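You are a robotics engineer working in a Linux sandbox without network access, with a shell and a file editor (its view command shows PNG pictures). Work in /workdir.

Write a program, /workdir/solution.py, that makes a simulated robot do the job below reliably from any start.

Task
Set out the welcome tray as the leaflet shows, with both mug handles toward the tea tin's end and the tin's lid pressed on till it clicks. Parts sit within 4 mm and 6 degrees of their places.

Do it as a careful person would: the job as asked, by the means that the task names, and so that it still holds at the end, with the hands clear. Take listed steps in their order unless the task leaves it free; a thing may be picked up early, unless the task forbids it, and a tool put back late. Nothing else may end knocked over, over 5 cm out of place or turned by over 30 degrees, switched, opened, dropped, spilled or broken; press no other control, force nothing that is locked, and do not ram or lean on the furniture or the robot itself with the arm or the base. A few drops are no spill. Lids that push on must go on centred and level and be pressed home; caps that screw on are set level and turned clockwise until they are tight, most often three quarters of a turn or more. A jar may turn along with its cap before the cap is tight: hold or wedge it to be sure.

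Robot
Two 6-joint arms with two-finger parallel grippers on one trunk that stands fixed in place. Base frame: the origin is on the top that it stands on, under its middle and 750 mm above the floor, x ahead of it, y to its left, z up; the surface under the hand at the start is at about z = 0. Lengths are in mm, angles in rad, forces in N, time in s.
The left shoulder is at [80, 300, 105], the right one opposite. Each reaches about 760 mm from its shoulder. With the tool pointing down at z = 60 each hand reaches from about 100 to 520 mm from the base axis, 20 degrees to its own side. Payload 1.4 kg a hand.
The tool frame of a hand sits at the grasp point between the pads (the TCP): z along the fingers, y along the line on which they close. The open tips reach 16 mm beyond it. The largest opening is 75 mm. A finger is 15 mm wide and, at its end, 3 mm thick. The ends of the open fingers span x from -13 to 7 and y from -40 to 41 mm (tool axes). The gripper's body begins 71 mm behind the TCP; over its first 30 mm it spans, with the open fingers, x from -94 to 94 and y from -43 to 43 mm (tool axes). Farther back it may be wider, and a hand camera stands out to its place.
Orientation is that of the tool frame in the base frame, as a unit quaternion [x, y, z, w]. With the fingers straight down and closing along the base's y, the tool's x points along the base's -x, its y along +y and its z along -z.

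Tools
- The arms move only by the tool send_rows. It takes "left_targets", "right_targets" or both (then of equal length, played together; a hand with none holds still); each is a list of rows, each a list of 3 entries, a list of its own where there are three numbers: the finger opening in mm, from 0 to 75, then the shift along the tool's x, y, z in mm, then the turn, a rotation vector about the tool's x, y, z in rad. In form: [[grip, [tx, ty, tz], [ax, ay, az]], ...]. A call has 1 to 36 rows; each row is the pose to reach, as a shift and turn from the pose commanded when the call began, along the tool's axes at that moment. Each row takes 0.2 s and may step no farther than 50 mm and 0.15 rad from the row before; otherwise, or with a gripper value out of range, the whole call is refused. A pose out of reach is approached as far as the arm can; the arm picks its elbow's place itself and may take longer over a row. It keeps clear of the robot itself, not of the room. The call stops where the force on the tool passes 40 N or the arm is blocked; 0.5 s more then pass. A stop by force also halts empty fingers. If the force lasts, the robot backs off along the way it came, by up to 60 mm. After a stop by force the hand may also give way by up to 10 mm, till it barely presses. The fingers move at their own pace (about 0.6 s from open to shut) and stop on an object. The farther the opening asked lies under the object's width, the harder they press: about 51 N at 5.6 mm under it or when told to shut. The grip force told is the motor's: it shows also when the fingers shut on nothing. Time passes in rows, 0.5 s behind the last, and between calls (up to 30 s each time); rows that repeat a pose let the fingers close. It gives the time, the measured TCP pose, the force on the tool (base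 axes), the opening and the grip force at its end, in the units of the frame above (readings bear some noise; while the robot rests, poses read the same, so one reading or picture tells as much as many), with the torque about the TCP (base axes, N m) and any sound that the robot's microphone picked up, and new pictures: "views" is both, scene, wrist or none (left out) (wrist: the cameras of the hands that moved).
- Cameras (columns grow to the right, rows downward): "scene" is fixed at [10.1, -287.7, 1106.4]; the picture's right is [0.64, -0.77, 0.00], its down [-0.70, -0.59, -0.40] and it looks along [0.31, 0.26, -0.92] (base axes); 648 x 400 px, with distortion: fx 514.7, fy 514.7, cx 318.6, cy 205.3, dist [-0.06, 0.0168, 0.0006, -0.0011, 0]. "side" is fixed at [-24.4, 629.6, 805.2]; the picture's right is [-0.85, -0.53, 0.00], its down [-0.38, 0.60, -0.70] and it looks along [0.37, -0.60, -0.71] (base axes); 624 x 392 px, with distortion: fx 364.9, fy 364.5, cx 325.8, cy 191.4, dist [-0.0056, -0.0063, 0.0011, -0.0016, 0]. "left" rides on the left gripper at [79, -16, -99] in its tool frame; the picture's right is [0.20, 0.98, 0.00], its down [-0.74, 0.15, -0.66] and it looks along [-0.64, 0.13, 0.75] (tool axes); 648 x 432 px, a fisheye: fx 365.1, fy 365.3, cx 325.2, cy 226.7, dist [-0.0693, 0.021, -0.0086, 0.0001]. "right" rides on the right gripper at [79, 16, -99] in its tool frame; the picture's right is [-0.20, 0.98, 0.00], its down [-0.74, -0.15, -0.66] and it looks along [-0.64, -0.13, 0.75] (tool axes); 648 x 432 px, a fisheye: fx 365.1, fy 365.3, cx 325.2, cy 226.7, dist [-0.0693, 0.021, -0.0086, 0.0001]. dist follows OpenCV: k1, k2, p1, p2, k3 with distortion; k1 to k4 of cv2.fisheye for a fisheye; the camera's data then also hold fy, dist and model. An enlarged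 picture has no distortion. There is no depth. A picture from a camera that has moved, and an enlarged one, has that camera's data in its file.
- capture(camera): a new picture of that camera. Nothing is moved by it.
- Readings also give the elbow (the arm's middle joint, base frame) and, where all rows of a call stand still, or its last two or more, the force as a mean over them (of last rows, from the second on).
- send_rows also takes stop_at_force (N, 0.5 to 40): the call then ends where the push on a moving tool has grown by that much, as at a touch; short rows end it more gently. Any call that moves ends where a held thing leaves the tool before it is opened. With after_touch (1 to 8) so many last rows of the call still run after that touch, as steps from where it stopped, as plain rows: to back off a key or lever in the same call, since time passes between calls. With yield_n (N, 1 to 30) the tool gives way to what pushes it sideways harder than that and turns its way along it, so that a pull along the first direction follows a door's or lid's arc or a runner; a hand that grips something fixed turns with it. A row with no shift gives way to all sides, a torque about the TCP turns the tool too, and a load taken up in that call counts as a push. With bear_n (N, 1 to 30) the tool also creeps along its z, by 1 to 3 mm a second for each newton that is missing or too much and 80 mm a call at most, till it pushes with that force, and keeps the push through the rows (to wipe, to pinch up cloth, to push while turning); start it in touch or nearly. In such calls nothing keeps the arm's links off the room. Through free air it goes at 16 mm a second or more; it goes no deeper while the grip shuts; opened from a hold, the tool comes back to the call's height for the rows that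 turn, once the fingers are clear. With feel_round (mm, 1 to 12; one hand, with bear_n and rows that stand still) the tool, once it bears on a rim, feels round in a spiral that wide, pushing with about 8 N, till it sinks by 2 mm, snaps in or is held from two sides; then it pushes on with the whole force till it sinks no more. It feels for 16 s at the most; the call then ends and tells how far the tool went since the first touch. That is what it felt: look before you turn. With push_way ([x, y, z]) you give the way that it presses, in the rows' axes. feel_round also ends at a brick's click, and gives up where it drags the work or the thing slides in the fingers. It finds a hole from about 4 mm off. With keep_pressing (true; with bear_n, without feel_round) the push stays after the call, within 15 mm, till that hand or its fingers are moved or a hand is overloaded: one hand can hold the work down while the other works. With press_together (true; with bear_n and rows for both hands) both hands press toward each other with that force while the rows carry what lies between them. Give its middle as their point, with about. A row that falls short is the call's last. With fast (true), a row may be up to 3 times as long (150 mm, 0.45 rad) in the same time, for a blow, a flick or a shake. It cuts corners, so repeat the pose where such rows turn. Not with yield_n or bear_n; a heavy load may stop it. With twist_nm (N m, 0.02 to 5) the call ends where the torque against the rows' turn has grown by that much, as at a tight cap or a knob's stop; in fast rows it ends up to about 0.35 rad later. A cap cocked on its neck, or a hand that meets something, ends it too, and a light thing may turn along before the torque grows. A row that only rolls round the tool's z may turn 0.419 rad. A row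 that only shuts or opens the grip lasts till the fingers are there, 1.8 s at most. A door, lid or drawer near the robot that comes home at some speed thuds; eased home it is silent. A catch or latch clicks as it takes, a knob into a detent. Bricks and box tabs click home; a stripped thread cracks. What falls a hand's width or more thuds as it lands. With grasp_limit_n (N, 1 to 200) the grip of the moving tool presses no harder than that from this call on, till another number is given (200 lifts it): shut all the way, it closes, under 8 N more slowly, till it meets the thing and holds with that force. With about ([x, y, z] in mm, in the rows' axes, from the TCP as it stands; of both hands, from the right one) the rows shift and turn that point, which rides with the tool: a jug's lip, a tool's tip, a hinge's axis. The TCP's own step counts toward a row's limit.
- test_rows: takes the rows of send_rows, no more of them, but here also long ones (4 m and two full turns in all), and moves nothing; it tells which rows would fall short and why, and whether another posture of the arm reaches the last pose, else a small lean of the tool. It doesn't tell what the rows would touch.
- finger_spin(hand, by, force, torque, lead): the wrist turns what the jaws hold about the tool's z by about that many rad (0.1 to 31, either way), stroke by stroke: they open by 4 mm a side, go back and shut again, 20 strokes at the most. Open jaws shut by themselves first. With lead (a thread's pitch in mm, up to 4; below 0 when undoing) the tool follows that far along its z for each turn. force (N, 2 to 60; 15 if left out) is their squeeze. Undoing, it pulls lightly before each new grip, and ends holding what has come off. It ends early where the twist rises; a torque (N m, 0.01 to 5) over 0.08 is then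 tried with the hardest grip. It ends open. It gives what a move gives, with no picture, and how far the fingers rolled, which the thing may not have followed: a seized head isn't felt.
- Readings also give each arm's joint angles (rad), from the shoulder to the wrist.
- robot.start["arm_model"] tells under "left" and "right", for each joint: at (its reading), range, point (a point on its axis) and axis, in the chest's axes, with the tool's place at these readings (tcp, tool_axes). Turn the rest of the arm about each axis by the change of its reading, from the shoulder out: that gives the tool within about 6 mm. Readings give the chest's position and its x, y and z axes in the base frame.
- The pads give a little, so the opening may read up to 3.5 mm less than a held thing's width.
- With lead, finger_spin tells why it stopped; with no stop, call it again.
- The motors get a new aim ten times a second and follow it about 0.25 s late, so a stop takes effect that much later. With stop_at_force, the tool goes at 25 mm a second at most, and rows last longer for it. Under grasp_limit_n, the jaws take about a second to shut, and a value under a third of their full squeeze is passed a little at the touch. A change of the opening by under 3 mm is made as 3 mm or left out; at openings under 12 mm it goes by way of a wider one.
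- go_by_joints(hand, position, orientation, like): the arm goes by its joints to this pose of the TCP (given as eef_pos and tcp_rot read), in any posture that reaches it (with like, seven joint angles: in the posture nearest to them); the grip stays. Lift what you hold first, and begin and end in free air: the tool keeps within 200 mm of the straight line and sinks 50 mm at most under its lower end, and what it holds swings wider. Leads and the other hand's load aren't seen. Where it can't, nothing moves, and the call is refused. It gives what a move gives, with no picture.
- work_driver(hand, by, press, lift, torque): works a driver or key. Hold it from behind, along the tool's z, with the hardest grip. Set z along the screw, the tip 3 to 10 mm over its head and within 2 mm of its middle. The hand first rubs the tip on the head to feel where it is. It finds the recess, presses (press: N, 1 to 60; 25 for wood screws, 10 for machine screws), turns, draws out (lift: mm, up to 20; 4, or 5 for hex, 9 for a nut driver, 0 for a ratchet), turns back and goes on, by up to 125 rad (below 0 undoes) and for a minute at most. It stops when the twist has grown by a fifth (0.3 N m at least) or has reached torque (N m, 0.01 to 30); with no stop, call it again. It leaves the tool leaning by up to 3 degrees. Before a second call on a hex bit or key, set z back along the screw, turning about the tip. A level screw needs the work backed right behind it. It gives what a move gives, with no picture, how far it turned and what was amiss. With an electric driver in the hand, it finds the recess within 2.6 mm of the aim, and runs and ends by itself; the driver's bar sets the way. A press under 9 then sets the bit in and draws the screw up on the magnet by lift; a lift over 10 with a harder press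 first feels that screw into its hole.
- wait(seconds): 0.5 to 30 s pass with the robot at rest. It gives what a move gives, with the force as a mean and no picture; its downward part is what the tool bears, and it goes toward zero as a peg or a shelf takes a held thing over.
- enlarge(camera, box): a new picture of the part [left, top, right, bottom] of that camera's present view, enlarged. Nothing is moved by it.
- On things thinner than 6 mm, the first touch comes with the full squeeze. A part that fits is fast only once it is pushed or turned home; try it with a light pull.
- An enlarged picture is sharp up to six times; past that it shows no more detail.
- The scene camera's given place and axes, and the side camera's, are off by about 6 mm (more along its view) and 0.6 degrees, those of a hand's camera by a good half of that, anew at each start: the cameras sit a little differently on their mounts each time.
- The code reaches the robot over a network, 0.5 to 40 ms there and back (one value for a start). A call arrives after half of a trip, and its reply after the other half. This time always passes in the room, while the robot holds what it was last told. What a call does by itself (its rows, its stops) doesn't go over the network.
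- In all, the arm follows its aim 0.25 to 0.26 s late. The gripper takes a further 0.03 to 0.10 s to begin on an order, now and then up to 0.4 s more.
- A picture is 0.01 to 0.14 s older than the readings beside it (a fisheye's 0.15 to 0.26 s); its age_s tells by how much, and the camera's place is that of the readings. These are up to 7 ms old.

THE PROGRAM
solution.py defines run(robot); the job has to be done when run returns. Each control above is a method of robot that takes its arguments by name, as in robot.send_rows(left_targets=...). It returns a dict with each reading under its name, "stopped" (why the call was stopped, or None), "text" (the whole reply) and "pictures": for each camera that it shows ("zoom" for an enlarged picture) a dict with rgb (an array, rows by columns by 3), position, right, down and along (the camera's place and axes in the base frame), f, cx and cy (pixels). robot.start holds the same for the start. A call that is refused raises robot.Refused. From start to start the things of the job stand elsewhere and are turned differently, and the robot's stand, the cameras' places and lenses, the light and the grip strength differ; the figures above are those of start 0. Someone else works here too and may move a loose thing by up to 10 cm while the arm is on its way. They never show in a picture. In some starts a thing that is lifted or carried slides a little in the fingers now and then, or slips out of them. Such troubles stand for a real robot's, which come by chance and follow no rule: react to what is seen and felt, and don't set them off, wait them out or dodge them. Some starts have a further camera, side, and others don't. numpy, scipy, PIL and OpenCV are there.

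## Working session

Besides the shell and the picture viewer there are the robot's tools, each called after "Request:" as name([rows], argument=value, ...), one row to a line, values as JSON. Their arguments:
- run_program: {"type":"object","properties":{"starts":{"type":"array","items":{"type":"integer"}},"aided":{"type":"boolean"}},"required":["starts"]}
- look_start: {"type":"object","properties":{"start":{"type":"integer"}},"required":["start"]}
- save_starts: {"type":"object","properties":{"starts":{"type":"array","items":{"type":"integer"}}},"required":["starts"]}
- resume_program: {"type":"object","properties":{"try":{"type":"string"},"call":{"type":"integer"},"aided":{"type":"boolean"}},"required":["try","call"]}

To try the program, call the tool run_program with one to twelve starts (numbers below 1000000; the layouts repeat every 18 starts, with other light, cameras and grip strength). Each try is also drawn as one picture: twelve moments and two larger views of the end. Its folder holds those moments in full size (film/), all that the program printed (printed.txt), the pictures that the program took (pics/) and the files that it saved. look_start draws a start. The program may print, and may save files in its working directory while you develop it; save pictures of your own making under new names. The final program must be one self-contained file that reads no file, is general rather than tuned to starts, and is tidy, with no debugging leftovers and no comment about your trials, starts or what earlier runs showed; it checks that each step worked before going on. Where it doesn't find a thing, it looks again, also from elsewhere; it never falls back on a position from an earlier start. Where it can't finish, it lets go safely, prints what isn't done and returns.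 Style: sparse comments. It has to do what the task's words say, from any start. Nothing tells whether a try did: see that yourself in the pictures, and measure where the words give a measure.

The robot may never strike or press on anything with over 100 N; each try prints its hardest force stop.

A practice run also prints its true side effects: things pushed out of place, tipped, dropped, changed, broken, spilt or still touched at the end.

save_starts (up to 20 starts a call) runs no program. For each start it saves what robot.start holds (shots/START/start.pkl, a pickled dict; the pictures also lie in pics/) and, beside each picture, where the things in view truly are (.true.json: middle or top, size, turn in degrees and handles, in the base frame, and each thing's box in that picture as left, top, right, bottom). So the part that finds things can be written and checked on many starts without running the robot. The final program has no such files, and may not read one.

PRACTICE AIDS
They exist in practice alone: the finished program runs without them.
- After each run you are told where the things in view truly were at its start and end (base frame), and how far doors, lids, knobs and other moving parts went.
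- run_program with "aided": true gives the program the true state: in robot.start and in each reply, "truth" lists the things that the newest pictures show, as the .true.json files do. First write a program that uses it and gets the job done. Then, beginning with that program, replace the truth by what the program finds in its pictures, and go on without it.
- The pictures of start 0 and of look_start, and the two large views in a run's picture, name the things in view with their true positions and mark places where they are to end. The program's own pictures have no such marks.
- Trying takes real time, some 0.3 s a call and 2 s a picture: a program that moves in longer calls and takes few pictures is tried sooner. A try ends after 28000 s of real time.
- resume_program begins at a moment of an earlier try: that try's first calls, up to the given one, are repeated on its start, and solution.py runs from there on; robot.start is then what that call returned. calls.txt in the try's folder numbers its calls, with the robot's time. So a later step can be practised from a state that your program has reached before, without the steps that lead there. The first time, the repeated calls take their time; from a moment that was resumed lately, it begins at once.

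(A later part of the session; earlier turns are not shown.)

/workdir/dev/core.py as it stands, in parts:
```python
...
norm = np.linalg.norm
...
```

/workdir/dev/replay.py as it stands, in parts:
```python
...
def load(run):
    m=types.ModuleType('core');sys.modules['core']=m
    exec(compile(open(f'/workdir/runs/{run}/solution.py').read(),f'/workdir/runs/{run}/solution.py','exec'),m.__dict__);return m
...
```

```bash
cd /workdir && cat src/f_plan.py src/g_hand.py
```

```text
# ---------------------------------------------------------------- grips and plans

class Grip:
    """A way to hold a round part: the tool's pose in the part's frame, before any turn about its axis."""

    def __init__(self, kind, width, tip, depth, tilt, play=9, cost=0.0):
        t = tilt * DEG
        drop = max(x * np.sin(t) for x in (7.6, -3)) + (16 - depth) * np.cos(t)
        self.pose = shift(z=tip + drop) @ turn(Y, -t) @ DOWN @ shift(z=-depth)
        self.width, self.opening = width, min(width + 2 * play, 75)
        self.cost = cost + abs(tilt - 15) / 30 + (9 - play) / 3
        steps = np.arange(20, 120, 4.0)
        tips = apply(self.pose @ shift(z=-steps), grid((-3, 7.6), [0], [16]))
        self.back = steps[(SHAPES[kind].distance(tips).min(1) > 16).argmax()]


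GRIPS = {
    'bottle': [Grip('bottle', 27, 146, 6, t, 12) for t in range(5, 70, 10)]
    + [Grip('bottle', 54, 74, depth, t, play, 2) for t in (50, 58, 66) for depth, play in ((5, 9), (9, 4))],
    'tin': [Grip('tin', 52, 36, 4, t) for t in range(-15, 70, 10)],
    'tin lid': [Grip('tin lid', 55, 2.5, 10, t) for t in range(-15, 50, 10)],
    'mug': [Grip('mug', 68, 55, 4, t) for t in range(-25, 60, 10)],
    'infuser': [Grip('infuser', 54, 60, 11, t) for t in range(-15, 60, 10)],
    'infuser lid': [Grip('infuser lid', 17, 15.5, 8, t, 12) for t in range(-15, 60, 10)],
}
WEIGHTS = {'bottle': 3.0, 'tin': 0.8, 'tin lid': 0.1, 'mug': 2.0, 'infuser': 0.5, 'infuser lid': 0.2}     # N
SPINS = turn(Z, np.arange(24) * 15 * DEG)
NOBODY = np.zeros((0, 3)), np.zeros(0)


class Place:
    """Where a part is to stand: a pose in the frame of its host, and how deep it goes in there."""

    def __init__(self, host, seat, depth):
        self.host, self.seat, self.depth = host, seat, depth

    def pose(self):
        return self.seat if self.host is None else self.host.pose() @ self.seat

    def miss(self, thing):
        """How far a thing is off sideways, upward, in lean and about its axis."""
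        T = inverse(self.pose()) @ thing.pose()
        return norm(apply(T, thing.shape.middle * [0, 0, 1])[:2]), T[2, 3], lean(T), 0 if thing.shape.symmetric else abs(heading(T))

    def has(self, thing):
        side, up, tilt, twist = self.miss(thing)
        return thing.known and side < 5 and abs(up) < 4.5 and tilt < 5 * DEG and twist < 3 * DEG


def hosts(thing):
    return [] if not isinstance(thing, Thing) else [thing] + hosts(thing.parent)


class Planner(Cell):
    def costs(self, arm, thing, pose, tools, lift, opening, back, skip=()):
        """What speaks against holding the thing at this pose with each of these tool poses."""
        stages = np.stack([tools, tools @ shift(z=-back), shift(z=lift) @ tools])
        Q = arm.solve(stages)
        room = leeway(Q).min(0)
        cost, fine = np.full(len(tools), np.inf), np.nonzero(room > 0.06)[0]
        if len(fine):
            gaps = self.gaps(arm, arm.bulk(Q[:, fine].reshape(-1, 6), opening), (thing,), NOBODY)
            gaps[:, 0] += self.floor
            gaps = gaps.reshape(3, len(fine), -1).min(0)
            if thing.shape.tube is not None:
                hand = apply(inverse(pose), arm.bulk(Q[0, fine], opening)[0][:, -2 * len(FINGER_SKIN):])
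                gaps = np.c_[gaps, norm(hand[:, :, None] - HANDLE, axis=-1).min((1, 2)) - 9]
            tight = np.maximum(14 - gaps, 0) ** 2 / 25 + np.maximum(3 - gaps, 0) * 3
            cost[fine] = np.where(gaps.min(1) > -3, tight.sum(1), np.inf) \
                + np.maximum(0.25 - room[fine], 0) ** 2 * 60 + np.abs(Q[0, fine, 4:]) @ [0.8, 0.4]
        return cost

    def table(self, arm, thing, pose, depth):
        """The costs of all grips and spins."""
        grips, spins, fallen = GRIPS[thing.kind], SPINS, lean(pose) > 40 * DEG
        if thing.shape.symmetric and fallen:
            spins = turn(Z, np.arctan2(pose[2, 1], pose[2, 0]) + grid((0, 180), range(-35, 36, 5)).sum(1) * DEG)
        tools = np.array([pose @ spins @ g.pose for g in grips])
        cost = np.array([self.costs(arm, thing, pose, T, depth + 18, g.opening, g.back) for g, T in zip(grips, tools)])
        if fallen:
            cost[[g.pose[2, 3] > 140 for g in grips]] = np.inf
            cost += 12 * np.abs(tools[..., 2, 1])
        return cost, tools

    def best(self, thing, first, second):
        """The cheapest way to carry a thing between two tables of costs: cost, arm, grip and the first tool pose."""
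        plans = []
        for arm in self.arms:
            (a, pick), (b, _) = first[arm], second[arm]
            for k, grip in enumerate(GRIPS[thing.kind]):
                i, j = (a[k].argmin(), b[k].argmin()) if thing.shape.symmetric else [(a[k] + b[k]).argmin()] * 2
                plans.append((a[k, i] + b[k, j] + grip.cost, arm, grip, pick[k, i]))
        return min(plans, key=lambda plan: plan[0])

    def free_places(self, thing, near):
        """Level spots with room round them, the nearest first."""
        spots = grid(np.arange(160, 461, 20), np.arange(-440, 441, 20), [0])
        good = MAST.distance(spots + [0, 0, 50]) > 70
        radius = thing.shape.size[0] / 2
        for other in self.known():
            local = apply(inverse(other.pose()), spots + [0, 0, 5])
            inside = (other.shape.size[:2] / 2 - np.abs(local[:, :2])).min(1)
            if other.kind == 'board':
                good &= np.abs(inside) > radius + 8
                spots[inside > 0, 2] = TOPS['board']
            elif not other.rides_on(thing):
                gap = other.shape.distance(apply(inverse(other.pose()), spots + [0, 0, 12]))
                good &= gap > radius + (15 if other.kind == 'tray' else 38)
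        spots = spots[good]
        chosen = []
        for spot in spots[np.argsort(norm(spots[:, :2] - near[:2], axis=1))]:
            if all(norm(spot - c) > 45 for c in chosen):
                chosen.append(spot)
        return [Place(None, shift(*spot), 0) for spot in chosen]

    def plan(self, thing, place):
        """Arm, grip, tool pose and the place of the next carry; where no one grip does it, a place on the way."""
        def tables(pose, depth):
            return {arm: self.table(arm, thing, pose, depth) for arm in self.arms}

        seated = place.miss(thing)[0] < 12
        first, last = tables(thing.pose(), place.depth if seated else 8), tables(place.pose(), place.depth)
        plans = [(*self.best(thing, first, last), place)]
        if plans[0][0] - min(cost.min() for cost, _ in first.values()) - min(cost.min() for cost, _ in last.values()) > 10:
            stops = self.free_places(thing, (thing.middle() + place.pose()[:3, 3]) / 2)[:10]
            if not thing.shape.symmetric:
                stops = [Place(s.host, s.seat @ T, s.depth) for s in [place] + stops[:2] for T in SPINS[::2]]
            for stop in stops:
                middle = tables(stop.pose(), max(stop.depth, 8))
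                cost, *rest = self.best(thing, first, middle)
                plans.append((cost + self.best(thing, middle, last)[0] + 6, *rest, stop))
        cost, *plan = min(plans, key=lambda plan: plan[0])
        note('plan', thing.kind, round(cost, 1), plan[0].name, 'direct' if plan[-1] is place else plan[-1].pose()[:3, 3], plan[0].solve(plan[2]) / DEG, GRIPS[thing.kind].index(plan[1]))
        if not np.isfinite(cost):
            raise Trouble(f'no grip reaches the {thing.kind} and its place')
        return plan


# ---------------------------------------------------------------- finding, picking and placing

NUDGE = np.array([1, 1, 0.1, 0.002, 0.002, 0.02])
SLIDE = np.array([1, 0.2, 1, 0.004, 0.02, 0.01])


def patch(x0, y0, x1, y1, z=20):
    return grid(np.linspace(x0, x1, 5), np.linspace(y0, y1, 5), [z])


def hoop(pose, radius, *heights):
    return np.vstack([apply(pose @ SPINS[::3], np.array([radius, 0.0, z])) for z in heights])


def apart(shape, A, B):
    """How far a shape has moved between two poses; a turn that doesn't show doesn't count."""
    marks = np.array([(0, 0, 0), (0, 0, shape.size[2]), (shape.reach * (not shape.symmetric), 0, 0)])
    return norm(apply(A, marks) - apply(B, marks), axis=1).max()


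class Handler(Planner):
    def park(self, arm):
        self.travel(arm, joints(arm.side, shift(250, 330 * arm.side, 260) @ turn(Y, -0.6) @ DOWN))

    def reach(self, arm, goal):
        """Travels to a pose, after parking the other arm if that is in the way."""
        q = arm.solve(goal)
        if self.gaps(arm, self.bulk(arm, np.linspace(arm.target, q, 8)[1:]))[:, 2].min() < MARGIN - 5:
            self.park(self.other(arm))
        self.travel(arm, q)

    def follow(self, thing, views, about, sigmas, scales, least=0.36):
        """Tracks a thing that may have moved, allowing for ever more until it fits."""
        before, best = self.kalman.P.copy(), None
        for scale in scales:
            thing.shake(about, sigmas * scale)
            fit = Fit(thing, views, self.known())
            if best is None or fit.quality > best[0].quality + 0.04:
                best = fit, self.kalman.P
            self.kalman.P = before.copy()
            if fit.quality > 0.6 or fit.support < 12:
                break
        fit, loosened = best
        note('follow', thing.kind, round(fit.quality, 2), round(fit.support), len(views))
        if fit.quality > least:
            self.kalman.P = loosened
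            fit.commit()
            return True
        return False if fit.support > 40 else None

    def standing(self, thing, views):
        if thing.parent is not None:
            return self.follow(thing, views, thing.pose(), NUDGE, (0.2, 1.5))
        return self.follow(thing, views, shift(*thing.pose()[:3, 3]), NUDGE * [1, 1, 1, 1, 1, 50 / thing.shape.reach], (0.3, 5))

    def in_hand(self, arm, views):
        if not arm.holds():
            raise Trouble(f'the {arm.held.kind} is not in the {arm.name} hand')
        return self.follow(arm.held, views, arm.pose(), SLIDE, (0.7, 4, 12))

    def locate(self, thing):
        """Looks for a thing that is not where it was, from ever more sides and ever farther round."""
        spot, views, eyes = thing.middle() * [1, 1, 0], [], []
        thing.known, self.floor = False, HIGH_FLOOR
        for reach in (130, 130, 200, 300):
            area = np.r_[np.maximum(spot[:2] - reach, TABLE[:2]), np.minimum(spot[:2] + reach, TABLE[2:])]
            for arm in self.arms:
                if arm.held is None and spot[1] * arm.side > -150:
                    self.go_and_see(arm, patch(*area), (2 * reach, 2 * reach + 130), (45, 85), eyes)
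                    views += self.look(arm)
                    eyes.append(views[-1].pose()[:3, 3])
            views += self.overlook(area)
            if len(eyes) > 1 and self.find([thing], views, area):
                self.floor = LOW_FLOOR
                check('located', thing)
                return
        raise Trouble(f'the {thing.kind} is not to be found')

    def approach(self, thing, place):
        """Brings an open hand before the thing; returns the arm, the tool's pose on the thing and the next stop."""
        for _ in range(4):
            if not thing.known:
                self.locate(thing)
            arm, grip, tool, stop = self.plan(thing, place)
            planned, ready = thing.pose(), tool @ shift(z=-grip.back)
            arm.hold, arm.grip = grip, min(arm.grip, grip.opening)
            self.reach(arm, ready)
            self.set_grip(arm, grip.opening)
            views = self.look(arm)
            thing.loosen(doubt(1.5, 1))
            thing.known = bool(self.standing(thing, views))
            self.rest(thing)
            near = [t for t in self.known() if t.shape.round and t.parent is None and t is not thing
                    and norm(t.middle() - tool[:3, 3]) < 150]
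            gone = [t for t in near if self.standing(t, views) is False]
            for other in gone:
                self.locate(other)
            if thing.known and not gone and apart(thing.shape, thing.pose(), planned) < 12:
                return arm, inverse(planned) @ tool, stop
        raise Trouble(f'the {thing.kind} does not stay in sight')

    def pick(self, thing, place):
        """Takes a thing up so that it can be set down at place or on the way; returns the arm and where."""
        arm, hold, stop = self.approach(thing, place)
        grip, arm.exit = arm.hold, arm.pose()
        within = min((grip.opening - grip.width) / 5, 1.5)
        for back in (grip.back - 10, 0):
            goal = thing.pose() @ hold @ shift(z=-back)
            self.glide(arm, goal, 5)
            self.settle(arm, goal, within)
            if not self.standing(thing, self.look(arm)):
                raise Trouble(f'the {thing.kind} is not between the fingers')
            check('approach', thing, arm)
            self.settle(arm, thing.pose() @ hold @ shift(z=-back), within)
        lift = 18 + (place.depth if place.miss(thing)[0] < 12 else 8)
        self.set_grip(arm, 0)
        note('width', thing.kind, arm.width)
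        if not arm.holds():
            raise Trouble(f'the {arm.name} hand missed the {thing.kind}')
        local = inverse(arm.pose()) @ thing.pose()
        off = apply(local, np.array([0, 0, hold[2, 3]]))[1]
        thing.put(arm.pose() @ shift(y=-off) @ local, doubt(0.5, 0.5), arm)
        arm.held, arm.weight, arm.exit = thing, WEIGHTS[thing.kind], shift(z=lift) @ arm.pose()
        self.drive(arm, arm.target[None], -GRAVITY * arm.weight)
        self.withdraw(arm)
        return arm, stop

    def withdraw(self, arm):
        if arm.exit is not None:
            goal, arm.exit = arm.exit, None
            self.glide(arm, goal, 5, force=-GRAVITY * arm.weight)

    def post(self, arm, place, tool):
        """Sends the other arm to where it sees the place from the side."""
        postures = arm.solve(np.array([tool, shift(z=place.depth + 30) @ tool, tool @ shift(z=-arm.hold.back)]))
        points, radii = self.bulk(arm, np.vstack([postures, np.linspace(arm.target, postures[1], 5)]))
        targets = hoop(place.pose(), arm.held.shape.size[0] / 2 + 3, place.depth - 4, place.depth + 14)
        eye = (tool @ inverse(arm.pose()) @ arm.camera.pose())[:3, 3]
        return self.go_and_see(self.other(arm), targets, (170, 380), (22, 55), [eye, 2 * targets.mean(0) - eye],
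                               (points.reshape(-1, 3), np.tile(radii, len(points))), (postures[0], arm.width))

    def watch(self, arm, place, eyes):
        """Looks at the held thing and its place; true if both were seen."""
        views = self.look(*eyes)
        seen = self.in_hand(arm, views)
        found = [self.standing(host, views) for host in hosts(place.host)[::-1]]
        if found and found[0] is False:
            self.withdraw(arm)
            self.locate(hosts(place.host)[-1])
        return seen and (not found or found[-1])

    def set_down(self, arm, place):
        thing, grip = arm.held, arm.hold
        spins = SPINS if thing.shape.symmetric else SPINS[:1]
        tools = place.pose() @ spins @ inverse(thing.pose()) @ arm.pose()
        cost = self.costs(arm, thing, place.pose(), tools, place.depth + 18, grip.opening, grip.back)
        if not np.isfinite(cost.min()):
            raise Trouble(f'the {thing.kind} cannot be set down as it is held')
        spin = spins[cost.argmin()]

        def above(height):
            return shift(z=height) @ place.pose() @ spin @ inverse(thing.pose()) @ arm.pose()

        eyes = self.arms if place.host is not None and self.post(arm, place, above(0)) else [arm]
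        self.watch(arm, place, eyes)
        check('lifted', thing, arm)
        self.reach(arm, above(place.depth + 20))
        for height, within in ((20, 2.5), (5, 1)):
            for _ in range(4):
                self.settle(arm, above(place.depth + height), within)
                seen = self.watch(arm, place, eyes)
                check('hover', thing, arm, place)
                if seen and apart(thing.shape, thing.pose(), shift(z=place.depth + height) @ place.pose()) < height / 2:
                    break
            else:
                raise Trouble(f'the {thing.kind} is not seen over its place')
            arm.exit = above(place.depth + 20)
            self.glide(arm, above(place.depth + 5), 5)
        self.settle(arm, above(place.depth + 5), 0.7)
        self.glide(arm, above(1), 2.5)
        self.glide(arm, above(0), force=3 * GRAVITY)
        self.in_hand(arm, self.look(*eyes))
        check('down', thing, arm, place)
        if place.miss(thing)[1] > 4.5:
            raise Trouble(f'the {thing.kind} does not go into its place')
        self.let_go(arm, place.host)
        self.withdraw(arm)
        thing.known = bool(self.follow(thing, self.look(*eyes), thing.pose(), doubt(1, 1), (1, 4), 0.3))
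        check('released', thing, arm, place)

    def let_go(self, arm, host):
        thing = arm.held
        arm.way *= 0
        self.drive(arm, arm.q[None], np.zeros(3))
        thing.put(thing.pose(), doubt(0.5, 0.5), host)
        arm.held, arm.weight, arm.exit = None, 0.0, arm.pose() @ shift(z=-arm.hold.back)
        self.set_grip(arm, arm.hold.opening)

    def press(self, arm, lid):
        """Presses the middle of a lid with the shut fingers, ever harder until it clicks."""
        arm.exit, before = arm.pose(), self.clicks
        tips = grid((-3, 7.6), [0], [16])
        arm.spot = tips[apply(arm.exit, tips)[:, 2].argmin()]
        top = apply(lid.parent.pose(), np.array([0, 0, lid.shape.size[2] + (inverse(lid.parent.pose()) @ lid.pose())[2, 3]]))
        goal = shift(*top - apply(arm.exit, arm.spot)) @ arm.exit
        self.set_grip(arm, 0)
        self.glide(arm, shift(z=5) @ goal, 5)
        self.settle(arm, shift(z=5) @ goal, 1)
        self.glide(arm, goal, 2.5)
        for force in range(6, 47, 5):
            self.drive(arm, np.tile(arm.target, (3, 1)), force * GRAVITY)
            note('press', force, arm.pose()[:3, 3] - goal[:3, 3])
            if self.clicks > before:
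                break
        self.drive(arm, np.tile(arm.target, (4, 1)), np.zeros(3))
        self.withdraw(arm)
        if self.clicks == before:
            raise Trouble(f'the {lid.kind} does not click')

    def recover(self):
        """Notes what has been lost and takes the hands out of whatever they were in."""
        for arm in self.arms:
            if arm.held is not None and not arm.holds():
                arm.held.put(arm.held.pose(), doubt(0, 0))
                arm.held.known, arm.held, arm.weight = False, None, 0.0
                self.drive(arm, arm.target[None], np.zeros(3))
            elif arm.held is None and arm.exit is not None and arm.width > 5:
                self.set_grip(arm, arm.hold.opening)
            self.withdraw(arm)
```

```bash
cd /workdir && cat src/h_job.py src/z_debug.py build.sh; cat dev/t10.py; ps aux | grep -c "while true"
```

```text
# ---------------------------------------------------------------- the job

class Job(Handler):
    def __init__(self, robot):
        super().__init__(robot)
        self.tray, self.leaflet = self.new('tray'), self.new('leaflet')
        self.boards = [self.new('board'), self.new('board')]
        counts = {'bottle': 2, 'tin': 1, 'tin lid': 1, 'infuser lid': 2, 'mug': 2, 'infuser': 2}
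        self.parts = {kind: [self.new(kind) for _ in range(n)] for kind, n in counts.items()}
        self.done = {}

    def rise(self, arm):
        """Straight up, leaning back as far as the height takes."""
        start, path = links(arm.side, arm.target)[6], []
        azimuth = turn(Z, arm.target[0])
        for up in np.linspace(0, max(240 - start[2, 3], 1), 9)[1:]:
            tips = azimuth @ turn(Y, -np.linspace(up / 250, 1, 30)) @ inverse(azimuth)
            q = joints(arm.side, shift(*start[:3, 3] + [0, 0, up]) @ tips @ frame(start[:3, :3], [0, 0, 0]))
            if (leeway(q) > 0.05).any():
                path.append(q[(leeway(q) > 0.05).argmax()])
        stops = [arm.target] + path
        self.drive(arm, np.vstack([between(a, b, arm.side, 25, 0.1) for a, b in zip(stops, stops[1:])]))

    def scan(self, arm, base, area, count):
        """Pictures of the tray or a board from several sides; these big things calibrate the arm."""
        views = []
        for _ in range(count):
            corner = base.shape.size[:2] / 2 + 25
            targets = apply(base.pose(), patch(*-corner, *corner)) if base.known else patch(*area)
            self.go_and_see(arm, targets, (270, 430), (45, 85), [v.pose()[:3, 3] for v in views])
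            views += self.look(arm)
            self.track(arm.jaws, views[-1:])
            if not base.known:
                self.find([base], views[-1:], area)
            for thing in sorted([self.tray, *self.boards], key=lambda t: t is not base):
                if thing.known:
                    self.track(thing, views[-1:])
        return views

    def survey(self):
        for move in (self.rise, self.park):
            for arm in self.arms:
                move(arm)
        middle, sides = (180, -260, 470, 260), [(200, 170, 490, 520), (200, -520, 490, -170)]
        views = self.overlook((150, -320, 720, 320))
        self.find([self.tray], views, middle)
        for arm, board, area in zip(self.arms, self.boards, sides):
            views += self.scan(arm, self.tray, middle, 3)
            views += self.overlook(np.add(area, (-60, -70, 60, 70)))
            self.find([board], views[-4:], area)
            views += self.scan(arm, board, area, 3)
            self.park(arm)
        for attempt in range(3):
            if not self.leaflet.known:
                self.find([self.leaflet], views, (450, -260, 700, 260))
            for kind, parts in self.parts.items():
                missing = [t for t in parts if not t.known]
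                if missing:
                    self.find(missing, views, TABLE, None if attempt or kind == 'bottle' else [UPRIGHT])
            if all(t.known for t in self.things) or attempt == 2:
                break
            for arm, board, area in zip(self.arms, self.boards, sides):
                views += self.scan(arm, board, area, 2) + self.scan(arm, self.tray, middle, 1)
                self.park(arm)
        if not self.tray.known:
            raise Trouble('the tray is not to be found')
        for t in self.things:
            check('survey', t)
        self.floor = LOW_FLOOR

    def steps(self):
        """The leaflet's steps: which kind of part goes to which places."""
        def rings(kind):
            places = [Place(self.tray, shift(x, y, TOPS['tray']), 11) for x, y in RINGS[kind]]
            source = np.mean([t.middle() for t in self.parts[kind]], 0)
            return kind, sorted(places, key=lambda p: -norm(p.pose()[:3, 3] - source))

        def onto(kind, host, height, depth):
            return kind, [Place(t, shift(z=height), depth) for t in self.done if t.kind == host]

        yield rings('bottle')
        yield rings('tin')
        yield onto('tin lid', 'tin', 60.5, 9.5)
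        yield rings('mug')
        yield onto('infuser', 'mug', 30, 55)
        yield onto('infuser lid', 'infuser', 62.7, 7)

    def choose(self, kind, place):
        """Of the loose parts of a kind, the nearest upright one."""
        loose = [t for t in self.parts[kind] if t not in self.done]
        return min(loose, key=lambda t: norm(t.middle() - place.pose()[:3, 3]) + 200 * lean(t.pose()))

    def fill(self, thing, place):
        arm = stop = None
        for _ in range(6):
            try:
                if arm is None or arm.held is None:
                    arm, stop = self.pick(thing, place)
                clicks = self.clicks
                self.set_down(arm, stop)
                if place.has(thing):
                    if thing.kind == 'tin lid' and self.clicks == clicks:
                        self.press(arm, thing)
                    spin = turn(Z, heading(inverse(place.pose()) @ thing.pose()))
                    thing.put(shift(*thing.pose()[:2, 3], place.pose()[2, 3]) @ frame((place.pose() @ spin)[:3, :3], [0, 0, 0]),
                              np.array([0.7, 0.7, 0.5, 0.003, 0.003, 0.02]), place.host)
                    self.done[thing] = place
                    return
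            except Trouble as trouble:
                print(trouble)
                note('TROUBLE', trouble)
                self.recover()
        raise Trouble(f'the {thing.kind} is not in its place')

    def work(self):
        self.survey()
        for kind, places in self.steps():
            for place in places:
                self.fill(self.choose(kind, place), place)
        for arm in self.arms:
            self.park(arm)


def run(robot):
    Job(robot).work()


import pickle as _pk, time as _tm, traceback as _tb
np.set_printoptions(precision=1, suppress=True, linewidth=200)
_run = run
LOG = []
NOTES = []
_NAME = {'tray': 'welcome tray', 'leaflet': 'tray leaflet', 'bottle': 'mineral water bottle', 'tin': 'tea tin', 'tin lid': 'tin lid',
         'mug': 'infuser mug', 'infuser': 'tea infuser', 'infuser lid': 'infuser lid', 'board': 'board'}
TRUTH = []


def note(*a):
    NOTES.append(f'{len(LOG)} ' + ' '.join(map(str, a)))


def _err(t):
    c = apply(t.pose(), np.array([15, 0, 42.5])) if t.kind == 'mug' else t.middle()
    L = [x for x in TRUTH if x['name'].endswith(_NAME[t.kind]) and 'centre' in x]
    if not L:
        return 'at', c
    x = min(L, key=lambda x: norm(c - x['centre']))
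    return 'true', x['centre'], x['tilt'], 'err', c - x['centre'], round((heading(t.pose()) / DEG - x['yaw'] + 180) % 360 - 180 if t.kind in ('mug', 'tray') else lean(t.pose()) / DEG - x['tilt'], 1)


def check(what, t, arm=None, place=None):
    out = [what, t.kind, *_err(t)] if t.known else [what, t.kind, 'MISSING']
    if place is not None:
        T = inverse(place.pose()) @ t.pose()
        out += ['| miss', t.pose()[:3, 3] - place.pose()[:3, 3], round(lean(T) / DEG, 1), round(place.miss(t)[3] / DEG, 1)]
        if place.host is not None:
            out += ['| host', *_err(place.host)[-2:]]
    if arm is not None:
        out += ['| lead', arm.lead * 1000]
    note(*out)


STATES = {}
_view_init, _look, _overlook = View.__init__, Cell.look, Cell.overlook


def _vi(s, picture, camera, postures):
    _view_init(s, picture, camera, postures)
    s.index = len(LOG) - 1


def _vset(s, d):
    _view_init(s, list(LOG[d['index']][2]['pictures'].values())[0], None, None)
    s.__dict__.update(d)


def shape_named(k):
    return OPEN_JAWS if k == 'jaws' else SHAPES[k]


def grip_named(k, i):
    return GRIPS[k][i]


def _snap(f):
    def g(s, *a):
        views = f(s, *a)
        s.all_views = getattr(s, 'all_views', []) + views if s.floor > 100 else []
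        r, s.robot = s.robot, None
        if RECORD:
            STATES[len(LOG)] = _pk.dumps((s, views))
        s.robot = r
        return views
    return g


RECORD = False
View.__init__, View.__setstate__, Cell.look, Cell.overlook = _vi, _vset, _snap(_look), _snap(_overlook)
View.__getstate__ = lambda s: {k: v for k, v in s.__dict__.items() if k in ('camera', 'postures', 'frozen', 'index')}
Shape.__reduce__ = lambda s: (shape_named, (next((k for k, v in SHAPES.items() if v is s), 'jaws'),))
Grip.__reduce__ = lambda s: (grip_named, next((k, v.index(s)) for k, v in GRIPS.items() if s in v))


def _register():
    import sys, types
    if __name__ != 'core':
        m = types.ModuleType('core')
        m.__dict__.update(globals())
        sys.modules['core'] = m
        for v in list(globals().values()):
            if getattr(v, '__module__', None) == __name__ and isinstance(v, (type, types.FunctionType)):
                v.__module__ = 'core'


def state(run, call):
    start, LOG[:], states = _pk.load(open(f'/workdir/runs/{run}/log.pkl', 'rb'))
    del LOG[call:]
    for _, _, out in LOG:
        _truth(out)
    return _pk.loads(states[call])


def _truth(out):
    for t in out.get('truth') or []:
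        if 'centre' in t:
            TRUTH[:] = [x for x in TRUTH if not (x['name'] == t['name'] and 'centre' in x and norm(np.subtract(x['centre'], t['centre'])) < 30)] + [t]


class _Rec:
    def __init__(s, r):
        s._r, s.start, s.Refused = r, r.start, r.Refused
        TRUTH[:] = r.start.get('truth', [])

    def __getattr__(s, name):
        def call(**k):
            out = getattr(s._r, name)(**k)
            LOG.append((name, k, out))
            _truth(out)
            if out.get('stopped') or out.get('heard'):
                note('STOP/SOUND', out['stopped'], out.get('heard'))
            return out
        return call


def run(robot):
    global RECORD
    RECORD = True
    _register()
    t0 = _tm.process_time()
    try:
        _run(_Rec(robot))
    except Exception:
        print(_tb.format_exc()[-700:])
    print('cpu', round(_tm.process_time() - t0), 'calls', len(LOG))
    open('notes.txt', 'w').write('\n'.join(NOTES) + '\n')
    _pk.dump((robot.start, LOG, STATES), open('log.pkl', 'wb'))
#!/bin/sh
cd /workdir
cat src/[a-z]_*.py > dev/core.py
if [ "$1" = final ]; then cat src/[a-y]_*.py | grep -vE '^\s*(note|check)\(' | python3 -c "import sys;print(sys.stdin.read().rstrip())" > solution.py; else cp dev/core.py solution.py; fi
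python3 -m pyflakes solution.py 2>/dev/null; python3 -c "import ast;ast.parse(open('solution.py').read())"
import core,pickle,json,time,sys
from core import *
sys.path.insert(0,'.');from mont import mont
np.set_printoptions(precision=1,suppress=True,linewidth=200)
class R: pass
def draw(v,things,scale=1):
    im=cv2.resize(v.rgb[...,::-1],None,fx=scale,fy=scale,interpolation=cv2.INTER_CUBIC)
    for t in things:
        s=Sight(v,t,things)
        if not len(s.rows): continue
        for u,g in zip(s.pixels,s.match(1)[1]): cv2.circle(im,tuple(np.round(((u+.5)*scale-.5)*16).astype(int)),8,(0,255,0) if g>.3 else (255,0,255),-1,cv2.LINE_AA,4)
    return im
if __name__=='__main__':
  ims=[]
  for s in range(0,36):
    r=R();r.start=pickle.load(open(f'shots/{s}/start.pkl','rb'));j=Job(r);t0=time.time()
    v=j.view(r.start['pictures']['scene'],j.scene)
    T={t['name']:t for t in json.load(open(f'shots/{s}/pics/000_scene.true.json'))['things']}
    a=j.find([j.tray],[v],(180,-260,470,260));t1=time.time();b=j.find([j.leaflet],[v],(450,-260,700,260));t2=time.time()
    L=T.get('tray leaflet')
    q=[round(Fit(x,[v],j.known()).quality,2) for x in (j.tray,j.leaflet)]
    jq=[round(Fit(a_.jaws,[j.view(r.start['pictures'][a_.name],a_.camera)],[]).quality,2) for a_ in j.arms]
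    print(s,a,j.tray.middle()-T['welcome tray']['centre'],round(heading(j.tray.pose())/DEG-T['welcome tray']['yaw'],1),b,L and j.leaflet.middle()-L['centre'],round(lean(j.leaflet.pose())/DEG),q,jq,round(t1-t0,1),round(t2-t1,1))
    ims.append(draw(v,j.known()))
  mont(ims[:9],'v/a.png',3,1)
2
```

```bash
cd /workdir && pkill -f "while true"; ls runs/013_start9; grep -v settle runs/013_start9/notes.txt | sed 's/| lead.*//' | tail -60; cat runs/013_start9/printed.txt | tail -30
```

```text
calls.txt
film
film.png
log.pkl
notes.txt
pics
printed.txt
solution.py
224 plan mug 2.8 left direct [  8.9 -13.9 125.6  56.3   9.9  35.7] 4
228 follow mug 0.62 268 1
228 follow mug 0.63 248 1
228 follow infuser 0.51 134 1
228 follow infuser 0.54 174 1
231 follow mug 0.56 271 1
231 approach mug true [265.0, 325.0, 51.0] 0 err [-1.8  0.3  0.4] -0.2 
234 follow mug 0.5 275 1
234 approach mug true [265.0, 325.0, 51.0] 0 err [-1.8  0.2  0.4] -0.3 
235 width mug 67.0
241 follow mug 0.43 321 2
241 follow tray 0.67 1327 2
241 lifted mug true [266.0, 324.0, 77.0] 0 err [-1.8  0.1 -0.3] 0.0 
245 follow mug 0.51 394 2
245 follow tray 0.68 1073 2
245 hover mug true [297.0, 48.0, 84.0] 1 err [-2.  -0.8  2.2] -0.3 | miss [ 0.   1.6 32.6] 0.7 0.1 | host [-1.9  0.6  3. ] -0.4 
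249 follow mug 0.52 397 2
249 follow tray 0.68 1014 2
249 hover mug true [296.0, 46.0, 66.0] 1 err [-1.6 -0.1  2.8] -0.3 | miss [-0.   0.3 15. ] 0.1 0.2 | host [-2.   0.4  3. ] -0.5 
255 follow mug 0.52 372 2
255 down mug true [295.0, 46.0, 53.0] 1 err [-1.6  0.1  2.1] -0.2 | miss [-0.9  0.5  1.3] 0.2 0.3 | host [-2.   0.4  3. ] -0.5 
261 follow mug 0.58 410 2
261 released mug true [295.0, 46.0, 53.0] 0 err [-1.9 -0.9  1.9] -0.4 | miss [-1.2 -0.4  1. ] 0.1 0.1 | host [-2.   0.4  3.1] -0.5 
261 plan mug 2.1 left direct [ 37.6  -2.9 116.6  65.3  -4.7 -84.3] 3
265 follow mug 0.7 242 1
265 follow infuser 0.0 0 1
265 follow infuser 0.65 124 1
268 follow mug 0.62 236 1
268 approach mug true [266.0, 436.0, 51.0] 0 err [-1.8  0.6  1. ] 0.4 
272 follow mug 0.58 234 1
272 approach mug true [266.0, 436.0, 51.0] 0 err [-1.9  0.7  1.1] 0.3 
273 width mug 66.7
279 follow mug 0.53 285 2
279 follow tray 0.67 676 2
279 lifted mug true [266.0, 437.0, 77.0] 0 err [-2.1 -0.8  0.7] -0.1 
284 follow mug 0.57 284 2
284 follow tray 0.71 968 2
284 hover mug true [287.0, 166.0, 83.0] 1 err [-1.5  0.7  3.2] -0.6 | miss [-1.8  0.9 31.8] 0.6 0.1 | host [-2.   1.2  3.2] -0.5 
288 follow mug 0.57 304 2
288 follow tray 0.72 945 2
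288 hover mug true [288.0, 165.0, 68.0] 1 err [-1.9  0.3  3.2] -0.7 | miss [-1.1 -0.8 16.8] 0.4 0.3 | host [-1.9  1.3  3.2] -0.5 
296 follow mug 0.54 308 2
296 down mug true [289.0, 166.0, 53.0] 0 err [-1.9  0.8  2.2] -0.7 | miss [0.1 0.2 0.5] 0.3 0.2 | host [-1.9  1.3  3.2] -0.5 
302 follow mug 0.61 357 2
302 released mug true [289.0, 166.0, 53.0] 0 err [-1.7  0.7  2.1] -0.1 | miss [0.3 0.3 0.5] 0.2 0.6 | host [-1.9  1.3  3.2] -0.5 
302 plan infuser 3.3 left direct [  5.8   6.4 106.2  52.3   1.4   4.1] 3
306 follow infuser 0.02 234 1
306 follow infuser lid 0.57 93 1
306 follow infuser 0.68 232 1
321 TROUBLE the infuser is not to be found
334 TROUBLE the infuser is not to be found
354 located infuser true [339.0, 259.0, 43.0] 67 err [-1.4  1.   0.4] 1.0
354 plan infuser inf left direct [ -19.6   53.4   58.4  120.6  -23.6 -123. ] 0
354 TROUBLE no grip reaches the infuser and its place
354 plan infuser inf left direct [ -19.6   53.4   58.4  120.6  -23.6 -123. ] 0
354 TROUBLE no grip reaches the infuser and its place
354 plan infuser inf left direct [ -19.6   53.4   58.4  120.6  -23.6 -123. ] 0
354 TROUBLE no grip reaches the infuser and its place
354 plan infuser inf left direct [ -19.6   53.4   58.4  120.6  -23.6 -123. ] 0
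354 TROUBLE no grip reaches the infuser and its place
the infuser is not to be found
the infuser is not to be found
solution.py:1281: RuntimeWarning: invalid value encountered in scalar subtract
  if plans[0][0] - min(cost.min() for cost, _ in first.values()) - min(cost.min() for cost, _ in last.values()) > 10:
no grip reaches the infuser and its place
no grip reaches the infuser and its place
no grip reaches the infuser and its place
no grip reaches the infuser and its place
Traceback (most recent call last):
  File "solution.py", line 1777, in run
    _run(_Rec(robot))
    ~~~~^^^^^^^^^^^^^
  File "solution.py", line 1651, in run
    Job(robot).work()
    ~~~~~~~~~~~~~~~^^
  File "solution.py", line 1645, in work
    self.fill(self.choose(kind, place), place)
    ~~~~~~~~~^^^^^^^^^^^^^^^^^^^^^^^^^^^^^^^^^
  File "solution.py", line 1639, in fill
    raise Trouble(f'the {thing.kind} is not in its place')
core.Trouble: the infuser is not in its place

cpu 177 calls 354
```

View /workdir/runs/013_start9/film.png

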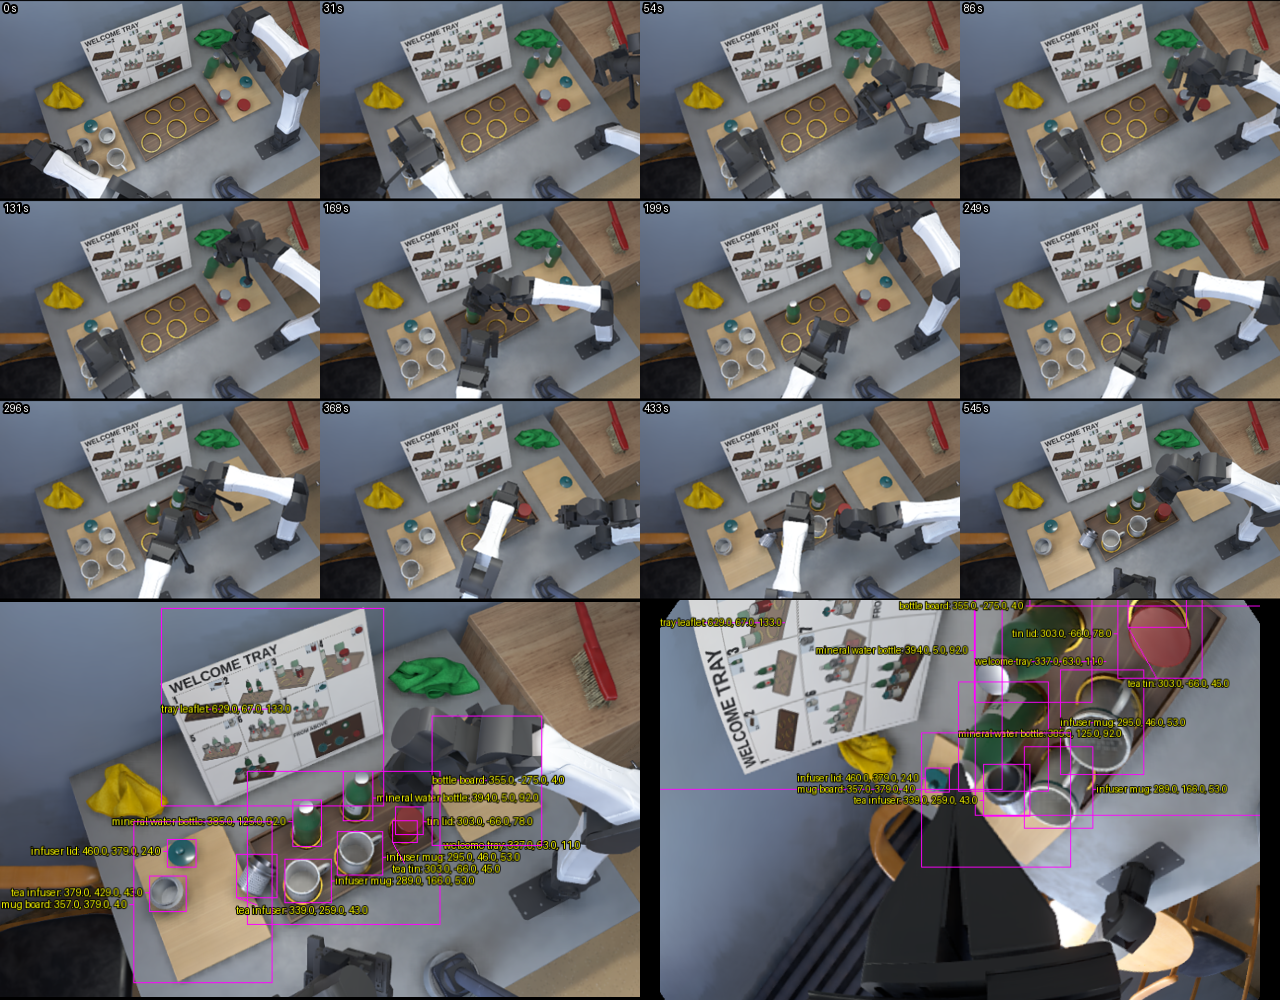

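```bash
cd /workdir && ls runs/013_start9/pics | tail -30; python3 - <<'E'
import sys;sys.path.insert(0,'dev')
import core,pickle
start,LOG,ST=pickle.load(open('runs/013_start9/log.pkl','rb'))
last=None
for i,(n,k,o) in enumerate(LOG):
    tr=[(t['centre'],t['tilt']) for t in o.get('truth') or [] if 'infuser' in t['name'] and t['name'].endswith('tea infuser')]
    if tr and tr!=last: print(i,n,o.get('time_s'),tr); last=tr
E
```

```text
364_left.json
364_left.png
365_zoom.json
365_zoom.png
367_left.json
367_left.png
368_zoom.json
368_zoom.png
370_left.json
370_left.png
371_zoom.json
371_zoom.png
375_left.json
375_left.png
378_right.json
378_right.png
379_zoom.json
379_zoom.png
382_left.json
382_left.png
385_right.json
385_right.png
386_zoom.json
386_zoom.png
388_left.json
388_left.png
391_right.json
391_right.png
392_zoom.json
392_zoom.png
0 send_rows 2.4 [([380.0, 329.0, 43.0], 0), ([379.0, 429.0, 43.0], 0)]
261 send_rows 381.7 [([301.0, 316.0, 43.0], 0), ([379.0, 429.0, 43.0], 0)]
279 send_rows 409.4 [([306.0, 258.0, 41.0], 40), ([379.0, 429.0, 43.0], 0)]
280 send_rows 414.9 [([339.0, 259.0, 43.0], 67), ([379.0, 429.0, 43.0], 0)]
```

```bash
cd /workdir && cat > dev/moves.py <<'E'
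import sys;sys.path.insert(0,'dev')
import core,pickle,numpy as np
for run in sys.argv[1:]:
    start,LOG,ST=pickle.load(open(f'runs/{run}/log.pkl','rb'))
    print('==',run)
    known=[t for t in start.get('truth',[]) if 'centre' in t]
    for i,(n,k,o) in enumerate(LOG):
        if o.get('stopped') or o.get('heard'): print('  ',i,o.get('time_s'),o.get('stopped'),o.get('heard'))
        for t in o.get('truth') or []:
            if 'centre' not in t: continue
            same=[x for x in known if x['name']==t['name']]
            d=min([np.linalg.norm(np.subtract(x['centre'],t['centre'])) for x in same]+[999])
            if d>4:
                known.append(t)
                if 'left_eef_pos' in o:
                    near=min(np.linalg.norm(np.subtract(o[a+'_eef_pos'],t['centre'])) if o[a+'_width']<70 else 999 for a in('left','right'))
                    if near>95 and d<999: print('  ',i,n,o.get('time_s'),t['name'],t['centre'],t['tilt'],'moved',round(d),'hands',o['left_eef_pos'],o['right_eef_pos'])
E
python3 dev/moves.py 013_start0 013_start1 013_start4 013_start6 013_start8 013_start9 012_start7; grep -v settle runs/013_start4/notes.txt | sed 's/| lead.*//' | grep -B12 -A22 TROUBLE
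```

```text
== 013_start0
354 follow infuser 0.61 232 1
354 follow infuser lid 0.59 113 1
358 follow infuser 0.6 235 1
358 approach infuser true [371.0, 502.0, 43.0] 0 err [ 2.7 13.1 -1.2] 0.3 
361 follow infuser 0.6 235 1
361 approach infuser true [371.0, 502.0, 43.0] 0 err [ 2.7 12.9 -1.3] 0.4 
363 width infuser 52.8
369 follow infuser 0.54 273 2
369 follow tray 0.69 164 2
369 follow mug 0.65 127 2
369 lifted infuser true [371.0, 503.0, 66.0] 0 err [ 3.3 13.  -1. ] 0.9 
370 STOP/SOUND stopped in row 7 (left hand): the held thing left the tool; the commanded pose is now the measured one None
370 TROUBLE the left arm was stopped: stopped in row 7 (left hand): the held thing left the tool; the commanded pose is now the measured one
378 located infuser true [377.0, 451.0, 43.0] 0 err [ 6.1 14.6 -7.2] 1.6
378 plan infuser 3.0 left direct [ 25.3  11.2 101.2  49.6  -2.9  -3.4] 3
382 follow infuser 0.62 234 1
382 follow infuser lid 0.53 57 1
385 follow infuser 0.63 235 1
385 approach infuser true [377.0, 451.0, 43.0] 0 err [ 3.7 13.3 -1.9] 0.3 
388 follow infuser 0.62 239 1
388 approach infuser true [377.0, 451.0, 43.0] 0 err [ 3.6 13.2 -2. ] 0.4 
389 width infuser 51.7
395 follow infuser 0.58 286 2
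395 follow tray 0.72 158 2
395 follow mug 0.63 145 2
395 lifted infuser true [376.0, 454.0, 68.0] 0 err [ 3.6 12.4 -0.7] 1.1 
400 follow infuser 0.53 348 2
400 follow tray 0.7 582 2
400 follow mug 0.58 338 2
400 hover infuser true [305.0, 244.0, 150.0] 0 err [ 5.2 11.5 -0.4] 0.8 | miss [-0.7  2.6 74.5] 0.6 0.0 | host [ 4.7 11.3  0.1] 0.3 
406 follow infuser 0.54 347 2
406 follow tray 0.7 624 2
406 follow mug 0.6 329 2
406 hover infuser true [305.0, 241.0, 135.0] 0 err [ 5.1 11.9 -0.1] 0.8 | miss [-1.  -0.5 59.7] 0.1 0.0 | host [ 4.9 11.3  0.2] 0.2 
413 follow infuser 0.55 259 2Traceback (most recent call last):
  File "/workdir/dev/moves.py", line 17, in <module>
    if near>95 and d<999: print('  ',i,n,o.get('time_s'),t['name'],t['centre'],t['tilt'],'moved',round(d),'hands',o['left_eef_pos'],o['right_eef_pos'])
                                                                               ~^^^^^^^^
KeyError: 'tilt'
```

```bash
cd /workdir && sed -i "s/t\['tilt'\],'moved'/t.get('tilt'),'moved'/; s/if 'centre' not in t: continue/if 'centre' not in t or 'tilt' not in t: continue/" dev/moves.py && python3 dev/moves.py 013_start0 013_start1 013_start4 013_start6 013_start8 013_start9 012_start7 | cut -c1-170
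```

```text
== 013_start0
   255 388.3 None snap
== 013_start1
   242 361.3 None snap
== 013_start4
   218 327.6 None snap
   369 522.4 stopped in row 7 (left hand): the held thing left the tool; the commanded pose is now the measured one None
   369 send_rows 522.4 tea infuser [377.0, 451.0, 43.0] 0 moved 49 hands [376.3, 422.5, 158.5] [259.1, 37.5, 219.8]
== 013_start6
   212 304.9 None snap
== 013_start8
   206 301.8 None snap
== 013_start9
   221 322.8 None snap
   261 send_rows 381.7 tea infuser [301.0, 316.0, 43.0] 0 moved 80 hands [281.6, 428.0, 128.5] [204.9, -137.7, 161.3]
   279 send_rows 409.4 tea infuser [306.0, 258.0, 41.0] 40 moved 58 hands [273.1, 298.0, 126.1] [206.1, 8.5, 143.3]
   280 send_rows 414.9 tea infuser [339.0, 259.0, 43.0] 67 moved 33 hands [286.5, 183.0, 113.4] [206.0, 8.7, 143.4]
== 012_start7
   219 325.1 None snap
```

```bash
cd /workdir && head -12 v/mon.txt | cut -c1-100; grep -c robot_l v/mon.txt; grep -E '^[0-9]{2}:' v/mon.txt | sed -n '1p;$p'; ls -l --time-style=full-iso runs/013*/log.pkl; du -sh runs; df -h /workdir | tail -1
```

```text
04:50:22
%CPU   RSS NLWP COMMAND
 0.3 13232   50 /process_api --firecracker-init --addr 0.0.0.0:2024 --max-ws-buffer-size 32768 --blo
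 0.0  4196    1 sh -c while true; do date +%T; ps -eo pcpu,rss,nlwp,args --sort=-rss | head -7 | cut
 0.0  3940    1 ps -eo pcpu,rss,nlwp,args --sort=-rss
 0.0  3464    1 bash /dev/fd/3
 0.0  3400    1 cut -c1-110
04:51:22
%CPU   RSS NLWP COMMAND
87
04:50:22
05:07:23
-rw-r--r-- 1 agent agent 160311516 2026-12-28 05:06:37.503503106 +0000 runs/013_start0/log.pkl
-rw-r--r-- 1 agent agent 152620644 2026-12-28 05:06:08.683504401 +0000 runs/013_start1/log.pkl
-rw-r--r-- 1 agent agent 161197991 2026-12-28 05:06:10.151504335 +0000 runs/013_start4/log.pkl
-rw-r--r-- 1 agent agent 146185942 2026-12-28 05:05:03.431507331 +0000 runs/013_start6/log.pkl
-rw-r--r-- 1 agent agent 146148586 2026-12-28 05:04:51.575507863 +0000 runs/013_start8/log.pkl
-rw-r--r-- 1 agent agent 121996507 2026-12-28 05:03:51.235510573 +0000 runs/013_start9/log.pkl
1.9G	runs
/dev/vda        252G  3.6G   78G   5% /
```

```bash
cd /workdir && grep -E "lead" runs/013_start4/notes.txt | awk '$1>280' | sed -E 's/true.*\| lead/ lead/' | head -40; python3 - <<'E'
import sys;sys.path.insert(0,'dev')
from core import *
import pickle
np.set_printoptions(precision=1,suppress=True,linewidth=200)
start,LOG,ST=pickle.load(open('runs/013_start4/log.pkl','rb'))
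print(LOG[369][2]['text'])
for i in range(366,376):
    n,k,o=LOG[i]
    print(i,n,o.get('left_eef_pos'),o.get('left_tcp_rot'),o.get('left_width'),np.array(k['left_targets'][-1][1]) if 'left_targets' in k else '')
E
```

```text
284 lifted mug  lead [ 0.1  0.6  0.9 -1.   2.   0.7]
289 hover mug  lead [ 0.1  0.6  0.9 -1.   2.   0.7]
297 hover mug  lead [-1.6 -0.1  3.1 -2.3 -0.8 -1.7]
303 down mug  lead [-1.6 -0.1  3.1 -2.3 -0.8 -1.7]
309 released mug  lead [-1.6 -0.1  3.1 -2.3 -0.8 -1.7]
317 approach infuser  lead [-1.6  3.6 -0.  -3.3 -0.8 -3. ]
320 approach infuser  lead [-1.6  3.6 -0.  -3.3 -0.8 -3. ]
327 lifted infuser  lead [-1.6  3.6 -0.  -3.3 -0.8 -3. ]
331 hover infuser  lead [-1.6  3.6 -0.  -3.3 -0.8 -3. ]
337 hover infuser  lead [ 4.2 -1.4  0.4  2.4  2.7  4. ]
344 down infuser  lead [ 3.7 -3.4  3.9 -4.1  3.1  5.3]
350 released infuser  lead [ 3.7 -3.4  3.9 -4.1  3.1  5.3]
358 approach infuser  lead [ 1.3  2.   1.8 -3.  -1.9 -0.1]
361 approach infuser  lead [ 1.3  2.   1.8 -3.  -1.9 -0.1]
369 lifted infuser  lead [ 0.1  2.1 -1.  -0.1 -0.5 -2.3]
385 approach infuser  lead [ 0.1  2.1 -1.  -0.1 -0.5 -2.3]
388 approach infuser  lead [ 0.1  2.1 -1.  -0.1 -0.5 -2.3]
395 lifted infuser  lead [ 0.1  2.1 -1.  -0.1 -0.5 -2.3]
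400 hover infuser  lead [-5.4  3.4 -5.6  3.5  0.4 -4. ]
406 hover infuser  lead [-2.3  3.1 -5.5 -1.6  4.4 -5. ]
413 down infuser  lead [-3.1  3.9 -7.3  0.9  3.5 -4.7]
419 released infuser  lead [-3.1  3.9 -7.3  0.9  3.5 -4.7]
428 approach infuser lid  lead [  7.7   3.9 -10.1  -2.6  -2.5   6. ]
433 approach infuser lid  lead [  8.9   7.4 -10.3  -3.5  -1.1   6.3]
441 lifted infuser lid  lead [  9.5   6.2 -12.4  -3.5   0.9   6.3]
445 hover infuser lid  lead [  9.5   6.2 -12.4  -3.5   0.9   6.3]
455 hover infuser lid  lead [  2.8   2.  -15.6   1.2   1.   -0.3]
462 hover infuser lid  lead [  0.9  -0.3 -20.4   5.3   1.6  -7.1]
474 down infuser lid  lead [  2.    8.4 -38.7  14.5   1.6  -2. ]
480 released infuser lid  lead [  2.    8.4 -38.7  14.5   1.6  -2. ]
489 approach infuser lid  lead [-4.6  1.1  1.5  0.8  0.8 -5.6]
492 approach infuser lid  lead [-4.6  1.1  1.5  0.8  0.8 -5.6]
499 lifted infuser lid  lead [-4.6  1.1  1.5  0.8  0.8 -5.6]
503 hover infuser lid  lead [-4.6  1.1  1.5  0.8  0.8 -5.6]
508 hover infuser lid  lead [-5.2 -1.2  0.2 -8.7  3.3 -7.7]
514 down infuser lid  lead [-5.2 -1.2  0.2 -8.7  3.3 -7.7]
520 released infuser lid  lead [-5.2 -1.2  0.2 -8.7  3.3 -7.7]
time_s: 522.4
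left_eef_pos: [376.3, 422.5, 158.5]
left_tcp_rot: [-0.124, 0.98, 0.045, 0.151]
left_contact_force: [1.8, 0.2, 1.1]
left_wrist_torque: [-0.03, 0.03, 0.0]
left_width: 0.0
left_grip_force: 46.3
left_joint angles: [-0.346, 0.138, 0.0, 1.539, 1.148, 1.593, -0.098]
left_elbow: [112.9, 319.1, 367.0]
right_eef_pos: [259.1, 37.5, 219.8]
right_tcp_rot: [0.819, -0.452, -0.016, -0.353]
right_contact_force: [-0.5, -1.3, -0.6]
right_wrist_torque: [-0.01, 0.01, 0.0]
right_width: 0.0
right_grip_force: 45.5
right_joint angles: [1.14, -0.07, 0.0, 1.695, 0.796, 1.588, -1.0]
right_elbow: [61.0, -299.2, 368.1]
left joints allow a turn about the tool's z of: [1.92, -2.269]
chest position: [-0.2, 0.0, 105.0]
chest axes: [[1.0, 0.0, 0.0], [0.0, 1.0, 0.0], [0.0, 0.0, 1.0]]
stopped in row 7 (left hand): the held thing left the tool; the commanded pose is now the measured one
366 wait [366.7, 508.5, 111.0] [-0.254, 0.956, 0.049, 0.14] 52.8 
367 capture None None None 
368 capture None None None 
369 send_rows [376.3, 422.5, 158.5] [-0.124, 0.98, 0.045, 0.151] 0.0 [ 155.8 -197.7 -136.9]
370 send_rows [376.3, 422.7, 158.0] [-0.124, 0.98, 0.045, 0.151] 0.0 [ 0.9 -0.1  0.7]
371 send_rows [363.0, 352.5, 284.3] [-0.516, 0.784, -0.255, 0.231] 0.0 [  -9.7  -57.7 -135.1]
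372 wait [363.0, 352.5, 284.3] [-0.516, 0.784, -0.255, 0.231] 0.0 
373 capture None None None 
374 enlarge None None None 
375 wait [363.0, 352.5, 284.3] [-0.516, 0.784, -0.255, 0.231] 0.0 
```

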